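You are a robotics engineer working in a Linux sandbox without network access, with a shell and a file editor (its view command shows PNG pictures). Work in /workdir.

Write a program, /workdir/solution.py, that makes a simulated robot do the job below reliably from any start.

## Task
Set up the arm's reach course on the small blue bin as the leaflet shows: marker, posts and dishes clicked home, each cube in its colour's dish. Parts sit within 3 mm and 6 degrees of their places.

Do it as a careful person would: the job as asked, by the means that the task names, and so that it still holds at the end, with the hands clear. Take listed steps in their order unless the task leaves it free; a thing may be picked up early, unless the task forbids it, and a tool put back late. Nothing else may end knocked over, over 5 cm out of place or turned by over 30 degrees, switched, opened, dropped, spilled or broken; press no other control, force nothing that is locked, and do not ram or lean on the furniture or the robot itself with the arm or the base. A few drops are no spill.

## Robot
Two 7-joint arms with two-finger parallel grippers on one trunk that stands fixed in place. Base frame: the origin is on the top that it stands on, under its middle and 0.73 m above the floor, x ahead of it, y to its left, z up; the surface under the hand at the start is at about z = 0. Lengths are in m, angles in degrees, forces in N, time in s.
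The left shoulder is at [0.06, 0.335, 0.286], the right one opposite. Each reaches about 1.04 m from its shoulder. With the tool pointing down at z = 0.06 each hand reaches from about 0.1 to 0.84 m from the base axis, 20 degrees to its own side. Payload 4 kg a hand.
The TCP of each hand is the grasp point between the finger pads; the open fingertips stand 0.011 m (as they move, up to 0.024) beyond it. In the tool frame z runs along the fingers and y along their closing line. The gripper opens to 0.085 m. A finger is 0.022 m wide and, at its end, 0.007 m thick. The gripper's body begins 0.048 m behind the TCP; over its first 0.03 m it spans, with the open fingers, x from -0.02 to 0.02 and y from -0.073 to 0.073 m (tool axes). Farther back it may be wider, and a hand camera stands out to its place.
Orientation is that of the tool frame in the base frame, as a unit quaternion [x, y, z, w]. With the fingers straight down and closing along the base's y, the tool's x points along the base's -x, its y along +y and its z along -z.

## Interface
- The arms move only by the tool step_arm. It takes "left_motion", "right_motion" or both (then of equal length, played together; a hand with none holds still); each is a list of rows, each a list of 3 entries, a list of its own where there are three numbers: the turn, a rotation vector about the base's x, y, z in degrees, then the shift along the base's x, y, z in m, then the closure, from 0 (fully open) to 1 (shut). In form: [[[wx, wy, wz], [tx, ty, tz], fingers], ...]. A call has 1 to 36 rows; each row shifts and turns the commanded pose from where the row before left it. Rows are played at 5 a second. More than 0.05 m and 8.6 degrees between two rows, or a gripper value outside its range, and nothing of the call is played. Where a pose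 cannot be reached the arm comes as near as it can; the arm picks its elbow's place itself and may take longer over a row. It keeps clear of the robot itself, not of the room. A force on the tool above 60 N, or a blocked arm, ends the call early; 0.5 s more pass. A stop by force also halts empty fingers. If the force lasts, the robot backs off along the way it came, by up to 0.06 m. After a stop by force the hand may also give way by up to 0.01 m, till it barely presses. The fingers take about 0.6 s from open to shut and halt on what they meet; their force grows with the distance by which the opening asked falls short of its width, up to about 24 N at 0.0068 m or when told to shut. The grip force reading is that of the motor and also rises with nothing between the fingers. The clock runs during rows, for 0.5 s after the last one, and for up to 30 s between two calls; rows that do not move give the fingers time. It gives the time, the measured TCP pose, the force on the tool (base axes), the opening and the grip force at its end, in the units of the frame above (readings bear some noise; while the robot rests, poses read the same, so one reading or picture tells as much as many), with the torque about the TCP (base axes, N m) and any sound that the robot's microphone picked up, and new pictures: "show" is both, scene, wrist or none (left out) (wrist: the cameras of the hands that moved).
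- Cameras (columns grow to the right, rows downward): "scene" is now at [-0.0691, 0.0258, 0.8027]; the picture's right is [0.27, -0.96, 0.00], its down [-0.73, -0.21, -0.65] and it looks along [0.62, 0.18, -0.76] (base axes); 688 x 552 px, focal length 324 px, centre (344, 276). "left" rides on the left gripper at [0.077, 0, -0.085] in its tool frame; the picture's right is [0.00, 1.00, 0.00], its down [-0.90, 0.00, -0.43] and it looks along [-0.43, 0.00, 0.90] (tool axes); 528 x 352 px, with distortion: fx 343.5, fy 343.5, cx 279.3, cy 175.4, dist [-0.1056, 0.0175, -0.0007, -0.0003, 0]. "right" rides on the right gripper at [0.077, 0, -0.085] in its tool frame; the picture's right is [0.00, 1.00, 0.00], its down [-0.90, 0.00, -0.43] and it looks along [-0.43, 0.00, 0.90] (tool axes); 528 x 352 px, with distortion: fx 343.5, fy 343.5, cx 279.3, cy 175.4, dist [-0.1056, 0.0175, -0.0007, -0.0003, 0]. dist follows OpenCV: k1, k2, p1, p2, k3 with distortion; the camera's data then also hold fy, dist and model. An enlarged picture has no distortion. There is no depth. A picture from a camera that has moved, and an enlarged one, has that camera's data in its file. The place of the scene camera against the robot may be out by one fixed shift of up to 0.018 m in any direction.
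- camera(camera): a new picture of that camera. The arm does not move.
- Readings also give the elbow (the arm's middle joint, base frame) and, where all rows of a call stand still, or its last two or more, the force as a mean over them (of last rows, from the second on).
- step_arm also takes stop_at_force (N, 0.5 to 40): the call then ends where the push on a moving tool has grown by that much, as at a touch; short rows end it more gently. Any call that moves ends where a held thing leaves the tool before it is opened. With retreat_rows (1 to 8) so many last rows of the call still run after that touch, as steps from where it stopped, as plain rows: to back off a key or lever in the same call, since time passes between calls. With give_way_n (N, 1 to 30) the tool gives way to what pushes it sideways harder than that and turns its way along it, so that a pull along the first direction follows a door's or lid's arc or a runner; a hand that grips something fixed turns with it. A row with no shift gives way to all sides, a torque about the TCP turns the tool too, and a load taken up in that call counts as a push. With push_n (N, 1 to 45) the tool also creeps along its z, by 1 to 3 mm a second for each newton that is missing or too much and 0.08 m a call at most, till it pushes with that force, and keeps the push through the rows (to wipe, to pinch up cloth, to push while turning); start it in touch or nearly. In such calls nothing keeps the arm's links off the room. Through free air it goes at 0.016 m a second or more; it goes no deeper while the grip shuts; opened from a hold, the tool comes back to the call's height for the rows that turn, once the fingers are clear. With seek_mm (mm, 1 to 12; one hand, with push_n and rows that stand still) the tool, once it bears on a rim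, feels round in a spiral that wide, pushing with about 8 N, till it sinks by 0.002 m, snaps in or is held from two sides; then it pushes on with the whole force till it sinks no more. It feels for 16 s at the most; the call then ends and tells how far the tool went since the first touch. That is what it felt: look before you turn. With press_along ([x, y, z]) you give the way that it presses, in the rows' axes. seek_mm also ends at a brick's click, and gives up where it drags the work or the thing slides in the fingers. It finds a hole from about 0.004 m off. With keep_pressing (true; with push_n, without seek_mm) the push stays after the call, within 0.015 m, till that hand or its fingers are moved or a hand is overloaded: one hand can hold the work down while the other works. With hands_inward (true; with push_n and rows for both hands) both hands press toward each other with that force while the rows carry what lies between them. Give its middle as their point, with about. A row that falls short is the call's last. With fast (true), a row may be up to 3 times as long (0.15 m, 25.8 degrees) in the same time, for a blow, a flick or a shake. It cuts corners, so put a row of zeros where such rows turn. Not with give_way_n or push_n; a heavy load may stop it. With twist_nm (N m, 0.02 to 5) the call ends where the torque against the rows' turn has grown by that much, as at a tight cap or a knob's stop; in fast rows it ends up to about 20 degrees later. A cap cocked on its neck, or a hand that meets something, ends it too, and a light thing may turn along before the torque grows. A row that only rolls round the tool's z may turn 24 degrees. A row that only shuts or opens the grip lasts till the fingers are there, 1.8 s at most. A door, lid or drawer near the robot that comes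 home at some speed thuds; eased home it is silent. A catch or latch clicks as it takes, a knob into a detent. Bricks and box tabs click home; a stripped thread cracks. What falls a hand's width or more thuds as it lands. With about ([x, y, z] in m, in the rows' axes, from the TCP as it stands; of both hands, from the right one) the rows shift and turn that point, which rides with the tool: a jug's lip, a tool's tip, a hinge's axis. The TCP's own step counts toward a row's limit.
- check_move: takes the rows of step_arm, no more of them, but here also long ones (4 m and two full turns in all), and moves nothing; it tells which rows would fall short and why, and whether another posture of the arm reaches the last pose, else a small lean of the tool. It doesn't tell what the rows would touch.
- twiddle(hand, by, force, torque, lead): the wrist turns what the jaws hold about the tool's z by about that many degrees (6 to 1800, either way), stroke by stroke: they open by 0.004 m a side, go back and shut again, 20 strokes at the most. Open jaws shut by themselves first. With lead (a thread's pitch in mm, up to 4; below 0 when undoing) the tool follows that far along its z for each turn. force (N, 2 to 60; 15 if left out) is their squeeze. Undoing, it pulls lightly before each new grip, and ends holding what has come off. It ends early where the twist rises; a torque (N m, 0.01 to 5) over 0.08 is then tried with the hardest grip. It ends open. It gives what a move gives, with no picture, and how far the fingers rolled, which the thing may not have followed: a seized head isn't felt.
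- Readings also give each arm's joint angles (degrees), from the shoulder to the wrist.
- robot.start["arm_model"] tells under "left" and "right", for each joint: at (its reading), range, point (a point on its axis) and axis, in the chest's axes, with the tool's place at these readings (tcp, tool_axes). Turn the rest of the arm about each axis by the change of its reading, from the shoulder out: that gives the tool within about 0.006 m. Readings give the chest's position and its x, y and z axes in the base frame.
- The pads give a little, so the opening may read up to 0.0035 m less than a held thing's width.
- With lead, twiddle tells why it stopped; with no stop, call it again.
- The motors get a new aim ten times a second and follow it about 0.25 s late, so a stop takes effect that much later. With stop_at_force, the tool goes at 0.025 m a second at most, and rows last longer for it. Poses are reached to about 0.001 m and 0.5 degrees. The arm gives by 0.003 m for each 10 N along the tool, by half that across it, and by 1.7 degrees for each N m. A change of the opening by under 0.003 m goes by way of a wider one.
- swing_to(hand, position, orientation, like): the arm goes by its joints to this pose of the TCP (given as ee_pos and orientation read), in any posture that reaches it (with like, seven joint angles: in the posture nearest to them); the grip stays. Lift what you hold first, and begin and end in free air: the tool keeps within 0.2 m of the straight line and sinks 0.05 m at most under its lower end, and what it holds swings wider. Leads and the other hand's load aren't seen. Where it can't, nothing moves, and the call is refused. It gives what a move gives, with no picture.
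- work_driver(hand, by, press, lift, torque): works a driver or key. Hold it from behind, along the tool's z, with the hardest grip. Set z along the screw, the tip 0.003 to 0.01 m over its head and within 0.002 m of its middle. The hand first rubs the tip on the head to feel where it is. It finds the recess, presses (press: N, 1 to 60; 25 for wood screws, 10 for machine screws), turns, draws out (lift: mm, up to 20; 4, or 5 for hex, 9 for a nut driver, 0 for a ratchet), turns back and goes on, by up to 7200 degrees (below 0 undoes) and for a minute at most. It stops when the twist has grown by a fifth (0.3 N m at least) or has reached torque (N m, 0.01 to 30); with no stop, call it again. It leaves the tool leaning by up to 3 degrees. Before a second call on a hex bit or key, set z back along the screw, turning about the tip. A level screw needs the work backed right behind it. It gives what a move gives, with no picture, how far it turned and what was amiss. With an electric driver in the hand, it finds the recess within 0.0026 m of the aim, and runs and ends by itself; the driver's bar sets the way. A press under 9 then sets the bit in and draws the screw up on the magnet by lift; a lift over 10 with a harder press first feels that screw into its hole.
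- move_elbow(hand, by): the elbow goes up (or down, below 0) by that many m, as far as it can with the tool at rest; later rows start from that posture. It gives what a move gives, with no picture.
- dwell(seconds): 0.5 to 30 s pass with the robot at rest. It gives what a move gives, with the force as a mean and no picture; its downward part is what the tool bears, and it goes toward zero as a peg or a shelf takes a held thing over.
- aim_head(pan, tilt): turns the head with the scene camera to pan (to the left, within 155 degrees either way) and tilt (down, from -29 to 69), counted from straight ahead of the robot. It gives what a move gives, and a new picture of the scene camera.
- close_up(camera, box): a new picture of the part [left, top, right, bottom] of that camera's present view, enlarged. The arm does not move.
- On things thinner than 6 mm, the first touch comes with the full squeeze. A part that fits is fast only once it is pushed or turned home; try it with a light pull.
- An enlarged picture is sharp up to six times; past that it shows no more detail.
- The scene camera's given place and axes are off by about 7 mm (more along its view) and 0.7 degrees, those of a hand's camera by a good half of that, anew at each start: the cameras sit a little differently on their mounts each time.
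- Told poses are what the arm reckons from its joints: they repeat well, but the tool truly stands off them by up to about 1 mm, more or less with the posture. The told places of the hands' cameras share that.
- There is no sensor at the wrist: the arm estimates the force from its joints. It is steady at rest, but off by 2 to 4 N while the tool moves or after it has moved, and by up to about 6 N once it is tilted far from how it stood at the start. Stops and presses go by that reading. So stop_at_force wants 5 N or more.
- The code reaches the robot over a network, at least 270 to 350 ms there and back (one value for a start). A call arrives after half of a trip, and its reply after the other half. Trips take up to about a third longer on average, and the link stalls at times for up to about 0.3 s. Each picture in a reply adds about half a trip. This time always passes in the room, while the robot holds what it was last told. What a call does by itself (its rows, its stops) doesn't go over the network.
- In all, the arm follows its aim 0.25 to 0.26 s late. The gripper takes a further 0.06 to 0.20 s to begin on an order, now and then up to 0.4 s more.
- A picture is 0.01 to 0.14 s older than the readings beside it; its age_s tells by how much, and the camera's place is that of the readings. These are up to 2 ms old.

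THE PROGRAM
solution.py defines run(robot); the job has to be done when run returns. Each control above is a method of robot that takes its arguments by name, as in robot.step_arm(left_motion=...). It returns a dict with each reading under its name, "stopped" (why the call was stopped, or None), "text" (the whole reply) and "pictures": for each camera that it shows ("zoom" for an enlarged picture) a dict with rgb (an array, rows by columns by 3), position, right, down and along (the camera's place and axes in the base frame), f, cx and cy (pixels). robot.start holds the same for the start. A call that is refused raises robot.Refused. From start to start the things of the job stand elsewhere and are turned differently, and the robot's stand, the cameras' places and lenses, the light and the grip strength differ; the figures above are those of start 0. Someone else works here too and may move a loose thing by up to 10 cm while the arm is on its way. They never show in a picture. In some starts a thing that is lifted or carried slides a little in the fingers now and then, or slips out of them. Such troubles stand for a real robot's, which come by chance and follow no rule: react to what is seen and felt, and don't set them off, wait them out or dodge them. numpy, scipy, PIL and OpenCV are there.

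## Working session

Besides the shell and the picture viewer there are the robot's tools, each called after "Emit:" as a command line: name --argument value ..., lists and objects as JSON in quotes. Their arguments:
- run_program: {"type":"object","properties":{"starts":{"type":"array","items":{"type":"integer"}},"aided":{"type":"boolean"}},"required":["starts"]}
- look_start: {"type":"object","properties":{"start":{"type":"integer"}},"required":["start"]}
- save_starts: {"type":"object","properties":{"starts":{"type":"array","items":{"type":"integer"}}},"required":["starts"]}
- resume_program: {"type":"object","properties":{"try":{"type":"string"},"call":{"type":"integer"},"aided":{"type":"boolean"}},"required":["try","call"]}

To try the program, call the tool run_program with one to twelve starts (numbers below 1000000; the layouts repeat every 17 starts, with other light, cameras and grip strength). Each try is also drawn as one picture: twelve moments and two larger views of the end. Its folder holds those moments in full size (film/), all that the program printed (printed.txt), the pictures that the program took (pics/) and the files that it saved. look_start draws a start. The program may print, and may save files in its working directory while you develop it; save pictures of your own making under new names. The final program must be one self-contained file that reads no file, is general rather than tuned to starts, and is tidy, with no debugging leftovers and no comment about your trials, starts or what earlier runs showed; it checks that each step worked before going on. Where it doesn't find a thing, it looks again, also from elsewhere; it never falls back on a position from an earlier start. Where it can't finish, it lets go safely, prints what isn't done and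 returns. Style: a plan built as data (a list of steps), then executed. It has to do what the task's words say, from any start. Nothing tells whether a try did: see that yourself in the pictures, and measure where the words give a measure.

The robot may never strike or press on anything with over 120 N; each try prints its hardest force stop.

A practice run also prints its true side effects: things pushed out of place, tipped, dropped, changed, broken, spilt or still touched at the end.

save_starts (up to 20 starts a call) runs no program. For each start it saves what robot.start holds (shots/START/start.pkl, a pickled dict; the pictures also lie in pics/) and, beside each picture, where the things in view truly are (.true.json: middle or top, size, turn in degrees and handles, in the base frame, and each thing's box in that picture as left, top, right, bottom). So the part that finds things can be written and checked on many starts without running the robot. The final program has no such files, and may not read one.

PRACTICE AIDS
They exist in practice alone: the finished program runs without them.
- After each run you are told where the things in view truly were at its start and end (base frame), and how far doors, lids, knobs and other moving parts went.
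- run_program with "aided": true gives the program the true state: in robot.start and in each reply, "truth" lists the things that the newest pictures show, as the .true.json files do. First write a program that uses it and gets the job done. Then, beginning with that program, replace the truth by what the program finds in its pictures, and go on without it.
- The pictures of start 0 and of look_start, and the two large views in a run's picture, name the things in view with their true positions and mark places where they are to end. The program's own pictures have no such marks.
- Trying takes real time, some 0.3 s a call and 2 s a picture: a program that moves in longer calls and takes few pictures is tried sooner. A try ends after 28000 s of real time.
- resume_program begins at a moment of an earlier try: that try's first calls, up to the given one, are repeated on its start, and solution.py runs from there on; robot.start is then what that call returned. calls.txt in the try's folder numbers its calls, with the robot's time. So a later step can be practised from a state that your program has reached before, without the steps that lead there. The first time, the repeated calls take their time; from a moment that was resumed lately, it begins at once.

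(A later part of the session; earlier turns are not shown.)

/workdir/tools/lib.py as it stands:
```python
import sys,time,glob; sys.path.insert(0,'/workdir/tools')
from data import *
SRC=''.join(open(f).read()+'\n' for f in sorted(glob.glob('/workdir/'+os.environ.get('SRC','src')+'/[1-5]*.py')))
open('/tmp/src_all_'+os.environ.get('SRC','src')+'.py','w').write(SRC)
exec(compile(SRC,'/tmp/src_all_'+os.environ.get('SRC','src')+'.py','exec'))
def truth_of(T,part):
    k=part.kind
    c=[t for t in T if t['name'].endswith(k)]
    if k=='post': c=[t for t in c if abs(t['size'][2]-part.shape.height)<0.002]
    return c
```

```bash
cd /workdir; cat src/20_see.py
```

```text
# ---------------------------------------------------------------- seeing

def sample(image, pixels):
    """The image's values at pixel places of any shape."""
    flat = np.float32(pixels).reshape(-1, 2)
    padded = np.resize(flat, (-(-len(flat) // 1024), 1024, 2))
    values = cv2.remap(image, padded, None, cv2.INTER_LINEAR, borderMode=cv2.BORDER_REPLICATE)
    return values.reshape((-1,) + image.shape[2:])[:len(flat)].reshape(pixels.shape[:-1] + image.shape[2:])


def blur(image, sigma):
    """Gaussian blur; a wide one is done at a smaller size."""
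    if sigma < 8:
        return cv2.GaussianBlur(image, (0, 0), sigma)
    small = cv2.resize(image, None, fx=3 / sigma, fy=3 / sigma, interpolation=cv2.INTER_AREA)
    return cv2.resize(cv2.GaussianBlur(small, (0, 0), 3), image.shape[1::-1], interpolation=cv2.INTER_LINEAR)


def peaks(image, apart, least, most):
    """The (column, row) of the highest local maxima, the highest first."""
    size = int(apart) * 2 + 1
    rows, columns = np.nonzero((image >= cv2.dilate(image, np.ones((size, size)))) & (image > least))
    found = []
    for k in np.argsort(-image[rows, columns])[:50 * most]:
        if all(np.hypot(columns[k] - column, rows[k] - row) > apart for column, row in found):
            found.append((columns[k], rows[k]))
    return np.array(found[:most], int).reshape(-1, 2)


def grey_balance(rgb):
    """The colour cast, from the nearly grey pixels."""
    pixels = rgb[::3, ::3].reshape(-1, 3) + 4.0
    top = pixels.max(1)
    grey = pixels[(pixels.min(1) > 0.72 * top) & (top > 55) & (top < 245)]
    return np.median(grey / grey.mean(1, keepdims=True), 0) if len(grey) > 200 else np.ones(3)


def hue_gap(hue, colour):
    return np.abs((hue - colour.hue + 180) % 360 - 180)


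def likeness(hsv, colour):
    """How much each pixel looks like the colour, from 0 to 1."""
    hue, saturation, value = np.moveaxis(hsv, -1, 0)
    return (ramp(hue_gap(hue, colour), 1.5 * colour.tolerance, 0.6 * colour.tolerance) * ramp(value, 14, 26)
            * ramp(saturation, colour.faint, colour.full) * ramp(saturation, colour.strong + 0.1, colour.strong))


class View:
    """A picture and its camera. Mount is the camera's offset from its told pose: shift, turn and the arm's sag."""

    def __init__(self, picture, mount=np.zeros(7), cast=None):
        self.cast = grey_balance(picture["rgb"]) if cast is None else cast
        self.rgb = np.float32((picture["rgb"] + 4.0) / self.cast)
        self.size = np.array(self.rgb.shape[1::-1])
        self.focal = picture["f"]
        self.centre = np.array([picture["cx"], picture["cy"]])
        self.lens = np.array(picture.get("dist", np.zeros(5)), float)
        self.told = make_pose(np.stack([picture[k] for k in ("right", "down", "along")], 1), picture["position"])
        self.hsv = cv2.cvtColor(blur(self.rgb, 0.7), cv2.COLOR_RGB2HSV)
        self.glare = blur(np.float32(picture["rgb"].max(2) > 242), 0.7)
        self.exposure = blur(np.float32(picture["rgb"].max(2)), 0.7)
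        self.free = np.ones(self.rgb.shape[:2], np.float32)
        self.set_mount(mount)

    def set_mount(self, mount):
        offset = make_pose(Rotation.from_rotvec(mount[3:6]).as_matrix(), mount[:3])
        self.camera = shifted(self.told @ offset, -mount[6] * UP)
        self.eye = self.camera[:3, 3]

    def project(self, points):
        x, y, depth = np.moveaxis(to_local(self.camera, points), -1, 0)
        depth = np.maximum(depth, 1e-3)
        x, y = x / depth, y / depth
        k1, k2, p1, p2 = self.lens[:4]
        square = np.minimum(x * x + y * y, 2.5)
        radial = 1 + square * (k1 + k2 * square)
        return np.stack([x * radial + 2 * p1 * x * y + p2 * (square + 2 * x * x),
                         y * radial + 2 * p2 * x * y + p1 * (square + 2 * y * y)], -1) * self.focal + self.centre

    def on_level(self, pixels, height):
        """Where the pixels' rays meet a level plane."""
        flat = (np.reshape(pixels, (-1, 1, 2)) - self.centre) / self.focal
        flat = cv2.undistortPoints(flat, np.eye(3), self.lens)[:, 0]
        rays = np.column_stack([flat, np.ones(len(flat))]) @ self.camera[:3, :3].T
        points = self.eye + rays * ((height - self.eye[2]) / np.minimum(rays[:, 2], -1e-3))[:, None]
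        return points.reshape(np.shape(pixels)[:-1] + (3,))

    def cover(self, points):
        """Marks the pixels as blocked that lie within the hull of the points."""
        cv2.fillConvexPoly(self.free, cv2.convexHull(np.int32(self.project(points).round())), 0)

    def shows(self, pixels, border=2):
        return ((pixels >= border) & (pixels <= self.size - 1 - border)).all(-1) & (sample(self.free, pixels) > 0.5)

    def scale(self, point):
        """Pixels for each m at a point."""
        return self.focal / max(to_local(self.camera, point)[2], 0.05)

    def mask(self, colour, scale):
        """Where the colour shows. Glare takes on the colour beside it.

        White is what outshines its surroundings, along with the black that is printed on it.
        """
        if colour is not WHITE:
            like = np.float32(likeness(self.hsv, colour))
            return np.maximum(like, self.glare * (0.3 + 0.7 * ramp(blur(like, 0.006 * scale), 0.02, 0.12)))
        _, saturation, value = np.moveaxis(self.hsv, -1, 0)
        shrink = min(1.0, 400 / scale)
        small = cv2.resize(np.uint8(np.minimum(value, 255)), None, fx=shrink, fy=shrink, interpolation=cv2.INTER_AREA)
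        around = cv2.resize(cv2.medianBlur(small, int(0.04 * scale * shrink) * 2 + 1), value.shape[::-1]) + 1.0
        white = np.float32(ramp(value / around, 1.03, 1.25) * ramp(saturation, 0.24, 0.13))
        printed = ramp(value / around, 0.35, 0.25) * ramp(blur(white * self.free, 0.008 * scale), 0.02, 0.08)
        white = np.float32(np.maximum(white, printed * self.free))
        disc = cv2.getStructuringElement(cv2.MORPH_ELLIPSE, (int(0.0045 * scale) * 2 + 1,) * 2)
        return cv2.morphologyEx(white, cv2.MORPH_CLOSE, disc)


def find_rings(view, around, half):
    """The middles of the plate's ringed holes within half (x, y) of a level pose, as pixels of the view."""
    step = max(0.0003, 0.6 / view.scale(around[:3, 3]))
    x, y = np.meshgrid(*(np.arange(-h, h, step) for h in half))
    pixels = view.project(to_world(around, np.stack([x, y, 0 * x], -1)))
    flat = sample(np.ascontiguousarray(view.rgb.min(2)), pixels)
    reach = int(0.0105 / step)
    radius = np.hypot(*np.mgrid[-reach:reach + 1, -reach:reach + 1]) * step
    ring = np.float32(ramp(radius, 0.0050, 0.0060) - 0.7 * ramp(radius, 0.0075, 0.0085))
    match = cv2.matchTemplate(flat, ring, cv2.TM_CCOEFF_NORMED)
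    whole = cv2.erode(np.uint8(view.shows(pixels)), np.uint8(radius < 0.009))[reach:-reach, reach:-reach]
    found = []
    for column, row in peaks(match * whole, 0.015 / step, 0.68, 25):
        patch = match[max(row - 1, 0):row + 2, max(column - 1, 0):column + 2]
        if patch.shape == (3, 3):
            fine = [(line[0] - line[2]) / min(2 * (line[0] - 2 * line[1] + line[2]), -1e-9)
                    for line in (patch[1], patch[:, 1])]
            found.append([*((np.array([column, row]) + np.clip(fine, -1, 1) + reach) * step - half), 0])
    return view.project(to_world(around, np.reshape(found, (-1, 3))))


def find_plate(view, near):
    """The plate's pose from its holes and its stripe, or None."""
    pixels = find_rings(view, level_pose(*near[:2], PLATE_TOP, 0), np.array([0.24, 0.24]))
    if len(pixels) < 7:
        return None
    rings = view.on_level(pixels, PLATE_TOP)
    yellow = likeness(view.hsv, PLASTIC["yellow"])
    best, best_score = None, 0
    for ring, hole in itertools.product(rings[:8], HOLES):
        rotations = turn("z", np.radians(np.arange(0, 360, 2)))
        poses = make_pose(rotations, ring - rotations @ hole)
        misses = np.linalg.norm(to_world(poses, HOLES)[:, :, None] - rings, axis=-1).min(2)
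        holes = ramp(misses, 0.012, 0.002).sum(1)
        striped = sample(yellow, view.project(to_world(poses, STRIPE[4:-4:3]))).mean(1)
        scores = np.where((holes > 6) & (striped > 0.25), holes + 3 * striped, 0)
        if scores.max() > best_score:
            best, best_score = poses[scores.argmax()], scores.max()
    return best


def match_holes(view, plate):
    """The holes (plate frame) that the view shows and their pixels, given the plate's pose within 2 cm."""
    pixels = find_rings(view, plate, np.array([0.080, 0.127]))
    if not len(pixels):
        return HOLES[:0], pixels
    rings = to_local(plate, view.on_level(pixels, plate[2, 3]))
    holes = HOLES[cdist(rings, HOLES).argmin(1)]
    offsets = rings - holes
    agree = np.linalg.norm(offsets - np.median(offsets, 0), axis=1) < 0.006
    return holes[agree], pixels[agree]


def adjust(sightings, plate, with_mount=False):
    """Fits the plate's pose to (view, holes, pixels) sightings, and the camera's mount too if asked."""
    start = np.concatenate([plate[:2, 3], [yaw_of(plate)], np.zeros(7 * with_mount)])
    leeway = np.array([1, 1, 0.05] + [0.01] * 3 + [0.02] * 3 + [0.0003] if with_mount else [1, 1, 0.01])

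    def misses(values):
        pose, found = level_pose(*values[:2], PLATE_TOP, values[2]), []
        for view, holes, pixels in sightings:
            if with_mount:
                view.set_mount(values[3:])
            found.append((view.project(to_world(pose, holes)) - pixels).ravel())
        return np.concatenate(found)

    def misfit(values):
        errors = misses(values) / 0.4
        return np.concatenate([(values - start) / leeway, errors / (1 + errors ** 2 / 4) ** 0.25])

    values = least_squares(misfit, start, x_scale=0.001).x
    return level_pose(*values[:2], PLATE_TOP, values[2]), values[3:], np.median(np.abs(misses(values)))


def find_leaflet(view):
    """The leaflet's pose and a score, from its three black drawings of the plate."""
    drawings = [(-0.133, 0.194, -0.21), (0.001, 0.062, -0.21), (0.136, 0.067, 0.0)]
    inner = [(x, y, 0) for x in (-0.018, 0, 0.018) for y in (-0.024, -0.008, 0.012, 0.032)]
    outer = [(x, y, 0) for x in (-0.041, 0.041) for y in (-0.034, -0.012, 0.010, 0.034)]
    dark, bright = (Easel.on_sheet([to_world(level_pose(x, y, 0, lean), spots)[:, :2] for x, y, lean in drawings])
                    for spots in (inner, outer))
    light = np.log(view.rgb.mean(2))
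    smooth = blur(light, 1.5)

    def score(values):
        poses = level_pose(values[:, 0], values[:, 1], 0, values[:, 2])
        total = 0
        for inside, outside in zip(dark, bright):
            pixels = view.project(to_world(poses, np.concatenate([inside, outside])))
            shade = sample(smooth, pixels)
            low, high = shade[:, :len(inside)], shade[:, len(inside):]
            contrast = high.mean(1) - low.mean(1) - high.std(1) - 0.5 * low.std(1)
            total = total + np.tanh(np.maximum(contrast, 0)) * view.shows(pixels).all(1)
        return total * (((view.eye - poses[:, :3, 3]) * poses[:, :3, 1]).sum(1) < 0)

    size = 0.022 * view.focal / 0.5
    yaws = np.radians(np.arange(0, 360, 4))
    guesses = [np.zeros((1, 3))]
    for pixel in peaks(blur(light, 2 * size) - blur(light, 0.6 * size), size, 0.08, 25):
        for middle in dark.mean(1):
            places = view.on_level(pixel, middle[2]) - turn("z", yaws) @ middle
            guesses.append(np.column_stack([places[:, :2], yaws]))
    guesses = np.concatenate(guesses)
    random = np.random.default_rng(0)
    for spread in (0.012, 0.008, 0.005, 0.003, 0.002):
        kept = guesses[np.argsort(-score(guesses))[:25]]
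        guesses = np.concatenate([kept] + [kept + random.normal(0, spread, kept.shape) * (1, 1, 6) for _ in range(60)])
    scores = score(guesses)
    x, y, yaw = guesses[scores.argmax()]
    return level_pose(x, y, 0, yaw), scores.max()


# Score tells how well the shape fits; alone, how surely it is this part: it shows in full and its colour ends at
# its outline. Tint goes from 0, where it has another part's colour, to 1.
Sighting = namedtuple("Sighting", "pose score alone tint", defaults=(0.0, 0.0, 0.5))
Outline = namedtuple("Outline", "points normals rim")


class Fitter:
    """Fits a part's shape to a view: by its colour's outline first, then by the edges."""

    # Brightness and two colour differences, the latter weighted up since shadows have none.
    CHANNELS = np.float32([[0.33, 0.34, 0.33], [1.2, -1.2, 0], [0.6, 0.6, -1.2]])
    # From coarse to fine: how far to each side of the outline the picture is probed, and the weight of the edges.
    STAGES = ((0.006, 0), (0.004, 0), (0.0025, 0.5), (0.0015, 1), (0.001, 1), (0.0006, 1))

    def __init__(self, view, part, near, obstacles=()):
        self.view, self.part, self.obstacles = view, part, obstacles
        self.scale = view.scale(near)
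        self.like = np.float32(view.mask(part.colour, self.scale))
        self.channels = blur(view.rgb @ self.CHANNELS.T, 0.7)
        self.random = np.random.default_rng(0)

    def outline(self, pose):
        """The visible edge points, their normals in the picture, and which lie on the body's rim.

        Points that crowd together in the picture, as on a face seen edge-on, count once.
        """
        shape, view = self.part.shape, self.view
        eye = to_local(pose, view.eye)
        points, directions, body = shape.edges(eye)
        pixels = view.project(to_world(pose, points))
        along = unit(view.project(to_world(pose, points + 1e-4 * directions)) - pixels)
        normals = along[:, ::-1] * (1, -1)
        normals *= np.where(((pixels - pixels[body].mean(0)) * normals).sum(1) < 0, -1, 1)[:, None]
        inset = (normals @ pixels[body].T).max(1) - (normals * pixels).sum(1)
        seen = np.flatnonzero(~hidden([Obstacle(shape, np.eye(4), 0, False)], points, eye, 0.0001) & view.shows(pixels))
        seen = seen[np.unique(np.round(pixels[seen] / (0.0022 * self.scale)) @ (1, 1e4), return_index=True)[1]]
        return Outline(points[seen], normals[seen], (body & (inset < 0.0004 * self.scale))[seen])

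    def uncovered(self, pose):
        outline = self.outline(pose)
        if not self.obstacles or not len(outline.points):
            return outline
        clear = ~hidden(self.obstacles, to_world(pose, outline.points), self.view.eye, 0.0015)
        return Outline(*(values[clear] for values in outline))

    def contrast(self, pixels, normals, step):
        ahead, behind = (sample(self.channels, pixels + sign * step * normals) for sign in (1, -1))
        return np.linalg.norm(ahead - behind, axis=-1) / (ahead[..., 0] + behind[..., 0] + 30) * 2

    def colour_step(self, pixels, outline, step):
        """The mean likeness just inside the body's rim, and just outside it."""
        pixels, normals = pixels[..., outline.rim, :], outline.normals[outline.rim]
        inward = min(step, 0.6 * self.part.shape.radius * self.scale)
        return [sample(self.like, pixels + np.multiply.outer(np.array([0.4, 1.0]) * far, normals).reshape(
            (2,) + (1,) * (pixels.ndim - 2) + normals.shape)).mean((0, -1)) for far in (-inward, step)]

    def tint(self, pixels):
        """How clearly the pixels have the part's hue rather than another of the kit. Very bright ones don't tell."""
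        colour, palette = self.part.colour, (PAPER if self.part.kind == "cube" else PLASTIC).values()
        if colour not in palette:
            return 1.0
        hsv = cv2.cvtColor(sample(self.view.rgb, pixels), cv2.COLOR_RGB2HSV)
        telling = (np.any([likeness(hsv, other) > 0.3 for other in palette], 0)
                   & (sample(self.view.exposure, pixels) < 220) & self.view.shows(pixels))
        if not telling.any():
            return 0.5
        off = {other: np.median(hue_gap(hsv[telling][:, 0], other)) for other in palette}
        lead = -off.pop(colour) + min(off.values())
        return 0.5 + np.clip(lead / 20, -0.5, 0.5) * ramp(telling.mean(), 0.005, 0.04)

    def end_marks(self, pose):
        """How clearly the edges show that tell a pegged part's ends apart: its peg and the rings on its top."""
        points, normals, _ = self.uncovered(pose)
        telling = (np.hypot(*points.T[:2]) < self.part.shape.radius - 0.001) & (points[:, 2] <= self.part.shape.high)
        if not telling.any():
            return 0.0
        contrast = self.contrast(self.view.project(to_world(pose, points[telling])), normals[telling], 1)
        return (contrast / (contrast + 0.15)).sum() / (telling.sum() + 3)

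    def refit(self, start, spread, **frame):
        """Like fit, but a pose close to start holds unless one farther off is clearly better."""
        close = self.fit(start, np.array(spread) / 3, self.STAGES[3:], **frame)
        far = close if close.score > 0.9 else self.fit(start, spread, self.STAGES, **frame)
        return far if far.score > close.score + 0.05 else close

    def fit(self, start, spread, stages, axes=np.eye(3), pivot=None):
        """The best pose near start. Spread is how far it may be off: shifts (m), then turns (degrees)."""
        pivot = self.part.shape.middle if pivot is None else pivot
        spread = np.array(spread) * np.repeat([1, np.pi / 180], 3)
        basis = np.diag(spread)[spread > 0]

        def posed(values):
            change = np.atleast_2d(values) @ basis
            rotations = Rotation.from_rotvec(change[:, 3:] @ axes.T).as_matrix() @ start[:3, :3]
            return make_pose(rotations, to_world(start, pivot) + change[:, :3] @ axes.T - rotations @ pivot)

        values, scatter = np.zeros(len(basis)), np.eye(len(basis))
        for step, edge_weight in stages:
            outline = (self.outline if step > 0.003 else self.uncovered)(posed(values)[0])
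            if outline.rim.sum() < 8:
                return Sighting(start)
            trials = self.random.multivariate_normal(values, scatter, 70 * len(basis))
            pixels = self.view.project(to_world(posed(trials), outline.points))
            inside, outside = self.colour_step(pixels, outline, max(step, 0.0012) * self.scale + 1)
            scores = inside - outside
            if edge_weight:
                contrast = self.contrast(pixels, outline.normals, max(0.6 * step * self.scale, 1))
                scores = scores + edge_weight * (contrast / (contrast + 0.15)).mean(1)
            if step == 0.004 and scores.max() < 0.2:
                return Sighting(start)
            best = trials[np.argsort(0.003 * (trials ** 2).sum(1) - scores)[:7 * len(basis)]]
            values, scatter = best.mean(0), 1.3 * np.cov(best.T) + 0.08 * scatter

        for reach in (0.0010, 0.0007, 0.0005):
            outline = self.uncovered(posed(values)[0])
            if outline.rim.sum() < 8:
                return Sighting(start)
            pixels = self.view.project(to_world(posed(np.vstack([values, values + 1e-3 * np.eye(len(basis))])),
                                                outline.points))
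            slopes = ((pixels[1:] - pixels[0]) * outline.normals).sum(-1).T / 1e-3
            offsets, strength = self.nearest_edges(pixels[0], outline.normals, reach * self.scale + 1.5)
            noise = 0.0002 * self.scale + 0.3
            change = np.zeros(len(basis))
            for _ in range(5):
                weights = strength / (1 + ((offsets - slopes @ change) / noise) ** 2) / (2 * noise ** 2)
                change = np.linalg.solve(slopes.T * weights @ slopes + np.eye(len(basis)),
                                         slopes.T * weights @ offsets - values)
            values = values + change
        tolerance = (0.0009 if self.part.kind in ("cube", "holder") else 0.0004) * self.scale + 0.6
        support = np.mean(strength * (np.abs(offsets - slopes @ change) < tolerance))
        pose = posed(values)[0]
        rim, normals = pixels[0][outline.rim], outline.normals[outline.rim]
        middle = self.view.project(to_world(pose, self.part.shape.middle))
        inside = np.mean([sample(self.like, rim + share * (middle - rim)) for share in (0.2, 0.4, 0.65)], 0)
        outside = np.mean([sample(self.like, rim + (far * self.scale + 1.5) * normals) for far in (0.002, 0.005)], 0)
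        ending = ramp(outside / (inside.mean() + 1e-6), 0.7, 0.3).mean()
        share = len(outline.points) / max(len(self.outline(pose).points), 1)
        whole = self.view.shows(self.view.project(to_world(pose, self.part.shape.edges(UP)[0]))).mean()
        tint = self.tint(np.linspace(rim, middle[None], 14)[1:-2])
        score = support * ramp(inside.mean(), -0.1, 0.7) * ramp(share * whole, 0.2, 0.5) * ramp(tint, 0.2, 0.45)
        alone = ramp(share * whole, 0.3, 0.75) * ramp(ending, 0.4, 0.85) * ramp(tint, 0.2, 0.7)
        return Sighting(pose, score, alone, tint)

    def nearest_edges(self, pixels, normals, reach):
        """For each pixel the offset of the clearest edge along its normal, and how clear that is (0 to 1)."""
        steps = np.linspace(-reach, reach, 21)
        probes = pixels[:, None] + steps[:, None] * normals[:, None]
        ahead, behind = (sample(self.channels, probes + sign * normals[:, None]) for sign in (1, -1))
        profile = np.linalg.norm(ahead - behind, axis=-1)
        before, middle, after = profile[:, :-2], profile[:, 1:-1], profile[:, 2:]
        crest = np.sqrt(middle) * (middle >= before) * (middle >= after) * (1 - 0.5 * (steps[1:-1] / reach) ** 2)
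        pick = np.arange(len(pixels)), crest.argmax(1)
        fine = (before - after)[pick] / np.minimum(2 * (before - 2 * middle + after)[pick], -1e-6)
        contrast = 2 * middle[pick] / ((ahead + behind)[:, 1:-1, 0][pick] + 30)
        offsets = steps[1:-1][pick[1]] + np.clip(fine, -0.5, 0.5) * (steps[1] - steps[0])
        return offsets, ramp(contrast, 0.03, 0.10) * (crest[pick] > 0)


def resting_pose(shape, rotation, footing):
    """The pose of a shape that touches the floor in this orientation, with its middle over a footing on it."""
    height = -((shape.edges(UP)[0] - shape.middle) @ rotation[2]).min()
    return make_pose(rotation, footing + height * UP - rotation @ shape.middle)


def tilted(tilts, step):
    """Rotations that tilt a thing by each of the angles toward every side, step apart (degrees)."""
    return [turn("z", np.radians(side)) @ turn("y", np.radians(tilt))
            for tilt in tilts for side in range(0, 360 if tilt % 180 else 1, step)]


def stance_rotations(part, stance):
    """The orientations from which a part is fitted that is "upright", "lying" or "propped" on something."""
    if stance == "lying":
        return tilted(LYING[part.kind], 45)
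    if stance == "propped":
        return tilted({"cube": (0, 28), "post": (70, 110)}.get(part.kind, (0, 25, 65, 115, 155, 180)), 45)
    yaws = {"holder": range(0, 180, 15), "cube": range(0, 90, 30)}.get(part.kind, [0])
    return turn("z", np.radians(yaws))


def freedom(part, pose, propped, shifts, angle):
    """The spread and the axes for fitting a loose part. Unless it is propped, it only slides and turns on the level."""
    symmetric = isinstance(part.shape, Round)
    if propped:
        return dict(spread=(*shifts, angle, angle, 0 if symmetric else angle), axes=pose[:3, :3])
    spins = symmetric and abs(pose[2, 2]) > 0.99
    return dict(spread=(*shifts[:2], 0, 0, 0, 0 if spins else angle), axes=turn("z", yaw_of(pose)))


def colour_patches(fitter, world):
    """The pixels where a part's colour gathers, but for those on the known things of that colour."""
    view, part, colour = fitter.view, fitter.part, fitter.part.name.split()[0]
    size = min(part.shape.radius, 0.02) * fitter.scale
    like = fitter.like * view.free
    pixels = peaks(blur(like, 0.6 * size) - 0.7 * blur(like, 2.0 * size), 1.5 * size, 0.12, 14)
    twins = [to_world(twin.pose, twin.shape.edges(UP)[0]) for twin in world.parts.values()
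             if twin is not part and twin.name.startswith(colour) and (twin.home or twin.score > CERTAIN)]
    for twin in twins + [to_world(world.plate, STRIPE)] * (colour == "yellow"):
        outline = cv2.convexHull(np.float32(view.project(twin)))
        pixels = [pixel for pixel in pixels if cv2.pointPolygonTest(outline, np.float32(pixel), True) < -2]
    return pixels


def footings(fitter, world, pixels, stance):
    """The spots on which a part that shows at one of the pixels may rest."""
    view, part, holder = fitter.view, fitter.part, fitter.part is world.holder
    for pixel, floor in itertools.product(pixels, (0,) if holder else (0, HOLDER_TOP, LID_FLOOR, PLATE_TOP)):
        sunk = PEG * (part.pegged and stance == "upright" and floor in (HOLDER_TOP, PLATE_TOP))
        height = {"upright": part.shape.middle[2] - sunk, "lying": part.shape.radius, "propped": 0.022}[stance]
        middle = view.on_level(pixel, floor + height)
        if ((holder or world.floor(middle) == floor) and np.linalg.norm(middle - world.plate[:3, 3]) < 0.6
                and not hidden(fitter.obstacles, middle, view.eye, 0.006)
                and all(np.linalg.norm(middle - place) > 0.03 for place in part.ruled_out)):
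            yield np.append(middle[:2], floor - sunk + 0.005 * (stance == "propped"))


def spot(view, world, part, obstacles):
    """The best sighting of a loose part anywhere in a view, and whether it is propped on something."""
    fitter = Fitter(view, part, view.on_level(view.size / 2, 0.03), obstacles)
    pixels = colour_patches(fitter, world)
    best, best_propped, certain = Sighting(None), False, False
    for stance, trust, tries in (("upright", 1, 5), ("lying", 0.9, 4), ("propped", 0.75, 2 * part.strayed)):
        propped = stance == "propped"
        spread = ((0.005, 0.04), 8) if part is world.holder else ([0.008 if propped else 0.005] * 3, 20)
        for footing in itertools.islice(footings(fitter, world, pixels, stance), tries):
            if certain or best.score > 0.9 * trust:
                break
            for rotation in stance_rotations(part, stance):
                start = resting_pose(part.shape, rotation, footing)
                seen = fitter.fit(start, stages=Fitter.STAGES, **freedom(part, start, propped, *spread))
                score = seen.score * seen.alone
                if trust * score > best.score:
                    best, best_propped, certain = seen._replace(score=trust * score), propped, score > CERTAIN
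    return best, best_propped


def visible_share(view, part, pose, obstacles):
    corners = to_world(pose, part.shape.edges(UP)[0][::3])
    return (view.shows(view.project(corners)) & ~hidden(obstacles, corners, view.eye, 0.002)).mean()


def follow(view, world, part, obstacles):
    """A new sighting of a loose part near its known pose.

    One with a peg may be end for end where it lies, and in a hole or on top of the board where it stands.
    """
    fitter, floor = Fitter(view, part, part.middle, obstacles), world.floor(part.middle)
    upright = part.pose[2, 2] > 0.9 and not part.propped
    leeway = freedom(part, part.pose, part.propped, [0.004] * 3, 6)
    if upright and floor == PLATE_TOP:
        leeway = dict(spread=(0.002, 0.002, 0.001, 2, 2, 6 * (part.kind == "cube")))
    seen = fitter.refit(part.pose, **leeway)
    if part.pegged and upright:
        sight = (view.eye - part.middle) / (view.eye - part.middle)[2]
        for level, sunk in STANDS:
            rise = level - sunk - part.pose[2, 3]
            if 0.003 < abs(rise) < 0.02 and world.floor(part.middle + rise * sight) == level:
                other = fitter.refit(shifted(seen.pose, (level - sunk - seen.pose[2, 3]) * sight), **leeway)
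                seen = other if other.score > seen.score + 0.02 else seen
    if part.pegged and abs(part.pose[2, 2]) < 0.5:
        if fitter.end_marks(part.flipped(seen.pose)) > fitter.end_marks(seen.pose) + 0.02:
            return seen._replace(pose=part.flipped(seen.pose))
    return seen


def seated_fit(view, world, part, obstacles):
    """A sighting of a part at its place, where it can only be off by the play that its seat leaves."""
    start = world.landing(part)
    fitter = Fitter(view, part, start[:3, 3], obstacles)
    if part.pegged:
        return fitter.refit(start, (0.0003, 0.0003, 0, 2.5, 2.5, 0), pivot=PEG * UP)
    start = shifted(start, np.clip((part.pose - start)[:3, 3], -0.005, 0.005) * (1, 1, 0))
    if part.kind == "dish":
        return fitter.refit(start, (0.002, 0.002, 0, 1.5, 1.5, 0), pivot=PIN * UP)
    flat = fitter.refit(start, (0.002, 0.002, 0, 0, 0, 4))
    perched = flat if flat.score > 0.7 else fitter.refit(shifted(start, 0.003 * UP), (0.004, 0.004, 0.002, 8, 8, 6))
    return perched if perched.score > flat.score + 0.15 else flat


def held_fit(view, part, pose, spread):
    """A sighting of a held part. Spread counts across the fingers' closing line, along it, and upward."""
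    axes = turn("z", np.arctan2(-pose[0, 1], pose[1, 1]))
    return Fitter(view, part, to_world(pose, part.shape.middle)).refit(pose, spread, axes=axes)
```

```bash
cd /workdir; cat tools/x_drop.py; echo ------; cat tools/x_alley.py; echo ------; cat tools/rp.py; echo -----; cat /tmp/t2.py; echo ----; cat tools/build.py
```

```text
# ---- stress: drop parts soon after they are lifted
_DR = np.random.default_rng(int(_time.time() * 1000) % 100000); _dropped = set()
DROP_P = {"marker": 0.7, "post": 0.6, "dish": 0.7, "cube": 0.3}
@_wrap(Hands, "withdraw")
def _(old, self):
    old(self); part = self.held
    if part is None or part.name in _dropped or part.seated: return
    _dropped.add(part.name)
    if _DR.random() > DROP_P[part.kind]: return
    a = _DR.uniform(0, 2 * np.pi); ax = _DR.uniform(0, 2 * np.pi); w = _DR.uniform(0, 7)
    row = lambda c, k=1: [[k * w * np.cos(ax), k * w * np.sin(ax), 0], [k * 0.012 * np.cos(a), k * 0.012 * np.sin(a), 0.015 if k == 1 else 0], c]
    rows = [row(1), row(1), row(0.1), row(0.1), row(0.1, 0), row(0.1, 0), row(0.1, -1), row(0.1, -1), row(1, -1), row(1, -1)] + [row(1, 0)] * 4
    r = self.robot.step_arm(**{self.arm.side + "_motion": rows}); _J["calls"] += 1
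    _log("!! DROP", part.name, r.get("heard"), r.get("stopped"))
    self.state = {**self.state, **r}; self.closure = 1.0
    self.step(self.still())
------

_rng = np.random.default_rng()
def _toss(job, part):
    hands, world = job.hands, job.world
    H = world.holder.pose
    side = np.sign(to_local(H, world.plate[:3, 3])[0])
    for _ in range(30):
        spot = to_world(H, (side * _rng.uniform(0.02, 0.035), _rng.uniform(-0.11, 0.11), HOLDER_TOP + 0.012))
        hands.withdraw() if _ == 0 else None
        moves = place_options(hands.present_move(), world, part, spun(part, make_pose(place=spot)))
        if moves: break
    else:
        job.recover(); return
    hands.travel(approach(moves[0].place)[-1]); hands.glide(approach(moves[0].place)[2], moves[0].place)
    pose = hands.tool @ hands.grip; hands.held = None
    hands.set_opening(0.05); hands.withdraw(); part.lose(pose); part.failed_picks.clear()
    _log("!! TOSSED", part.name, to_local(world.plate, spot).round(3))
def run(robot):
    job = Job(robot); P = job.world.parts
    for step in build_plan(P)[:3]: execute(job, step)
    for name, rounds in (("pink post", 4), ("orange post", 2), ("green post", 1)):
        part = P[name]
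        for k in range(rounds + 1):
            t0 = job.hands.state["t"]
            ok = execute(job, Step("take " + name, Job.take, (part,), 6, False))
            _log("!! RESULT", name, k, ok, round(job.hands.state["t"] - t0))
            print(name, k, ok, round(job.hands.state["t"] - t0))
            if not ok: break
            if k < rounds: execute(job, Step("toss", _toss, (part,), 1, False))
            else: execute(job, Step("seat", Job.seat, (part,), 1, False)); part.home = part.seated
    job.park()
------
"""offline replay of a clean run's pictures"""
import sys,os,json; sys.path.insert(0,'/workdir/tools')
from lib import *
from mont import mont
class _R: Refused=KeyError
def pics(run):
    out={}
    for f in glob.glob(f'/workdir/runs/{run}/pics/*.png'):
        b=os.path.basename(f)[:-4]; n,cam=b.split('_')
        if cam in('left','right') and int(n)>0: out[int(n)]=(f,cam)
    return dict(sorted(out.items()))
def pic(f):
    j=json.load(open(f[:-4]+'.json')); j['rgb']=cv2.imread(f)[...,::-1].copy(); return j
def tool_of(p):
    told=make_pose(np.stack([p[k] for k in ('right','down','along')],1),p['position'])
    T=told@np.linalg.inv(make_pose(CAMERA_AXES,CAMERA_PLACE)); T[:3,:3]=Rotation.from_matrix(T[:3,:3]).as_matrix(); return T
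class Run:
    def __init__(s,run,plate_xy,cal=6):
        s.run=run; s.P=pics(run); lay=int(run.split('start')[1])%17
        r=_R(); r.start=pickle.load(open(f'/workdir/shots/{lay}/start.pkl','rb'))
        s.J=Job(r); s.W=s.J.world; s.H=s.J.hands; s.W.stay_high=False
        first=list(s.P.items())[:cal+3]; s.side=first[0][1][1]
        s.casts={c:np.median([grey_balance(pic(f)['rgb']) for n,(f,cc) in list(s.P.items()) if cc==c][:15] or [np.ones(3)],0) for c in('left','right')}
        sight=[]; plate=None; s.mount=np.zeros(7)
        for n,(f,c) in first:
            v=s.view(n)
            if plate is None or len(sight)<1:
                q=find_plate(v,np.array([*plate_xy,PLATE_TOP]))
                if q is None or np.linalg.norm(v.eye-q[:3,3])>0.4: continue
                plate=q
            h,px=match_holes(v,plate)
            if len(h)>=6: sight.append((v,h,px))
            if len(sight)==4: break
        s.W.plate,s.mount,mis=adjust(sight,plate,with_mount=True); s.last_cal=n
        a=[a for a in s.H.arms if a.side==s.side][0]; a.mount=s.mount; a.calibrated=True
        for b in s.H.arms: s.H.state={**s.H.state,b.side+'_joint angles':np.degrees(b.parked[0])}
        s.H.select(a)
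        for n,(f,c) in first[:3]:
            L,sc=find_leaflet(s.view(n))
            if sc>1.2: s.W.leaflet=L; break
    def view(s,n,opening=FULL_OPENING):
        f,c=s.P[n]; p=pic(f); m=s.mount if c==s.side else np.zeros(7); v=View(p,m,s.casts[c]); v.tool=shifted(tool_of(p),-m[6]*UP)
        for k in hand_hulls(opening): v.cover(to_world(v.tool,k))
        return v
    def at(s,n,opening=FULL_OPENING):
        v=s.view(n,opening); a=s.H.arm
        s.H.state={**s.H.state,a.side+'_joint angles':np.degrees(a.inverse(v.tool[None])[0][0]),a.side+'_ee_pos':v.tool[:3,3]+a.mount[6]*UP,a.side+'_orientation':Rotation.from_matrix(v.tool[:3,:3]).as_quat(),a.side+'_grip_width':opening}
        return v
def show(p): return None if p.pose is None else (p.name,round(float(p.score),2),p.middle.round(3).tolist(),round(float(tilt_of(p.pose))))
-----
import sys; sys.path.insert(0,'/workdir/tools')
from rp import *
R=Run('022_start216',(0.592,0.228)); W=R.W; J=R.J
print(R.last_cal,R.mount.round(4),W.plate[:3,3],list(R.P)[:16], W.leaflet is not None)
for n in [n for n in R.P if R.last_cal<n<45]: J.notice(R.at(n))
print([show(p) for p in (W.holder,*W.parts.values())])
corners = [(x * 0.08, y * 0.14, 0) for x in (-1, 1) for y in (-1, 1)]
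W.table_spots += [*to_world(W.plate, corners), *(arm.shoulder for arm in R.H.arms)]
def home(name):
    p=W.parts[name]; p.pose=W.goal(p); p.home=p.seated=True; p.score=0.9
for k in ('start marker','yellow post','green post'): home(k)
o=W.parts['orange post']; o.lose(make_pose(place=(0.42,0.25,0.15)))
for n in (130,133,135,170,173):
    v=R.at(n,0.0); J.check_plate(v)
    seen,pr=spot(v,W,o,W.fixtures())
    print(n,None if seen.pose is None else (to_local(W.plate,to_world(seen.pose,o.shape.middle)).round(4),round(tilt_of(seen.pose)),(seen.pose[:3,2]@W.plate[:3,:3]).round(2)),np.round(seen[1:],2),pr)
    if n in(130,170):
        if n==170: home('pink post')
        o.pose,o.score,o.propped=seen.pose,0.8,pr
        print(' holder',to_local(W.plate,W.holder.middle).round(3))
        for f in (square_picks,rough_picks,end_picks,shoves):
            t=time.time(); ps=J.picks(o,o.pose,f); print('  ',f.__name__,len(ps),[(p.arm.side[0],round(p.cost,1),round(180-tilt_of(p.pick)),None if p.place is None else ((p.place-p.pick)[:3,3]@W.plate[:3,:3]).round(3).tolist()) for p in ps[:6]],round(time.time()-t,1))
pickle.dump((W.plate,W.leaflet,W.holder.pose,W.table_spots),open('/tmp/w216.pkl','wb'))
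----
import sys,glob
src='\n'.join(open(f).read() for f in sorted(glob.glob('/workdir/src/[1-5]*.py')))
if len(sys.argv)>1:
    src+=open('/workdir/src/90_dev.py').read()+'MAX_SETBACKS=%s\nSTOP_AFTER=%r\n'%(sys.argv[1],sys.argv[2] if len(sys.argv)>2 else None)
    if len(sys.argv)>3: src+=open(sys.argv[3]).read()
compile(src,'solution.py','exec'); open('/workdir/solution.py','w').write(src); print(len(src.split('\n')),'lines')
```

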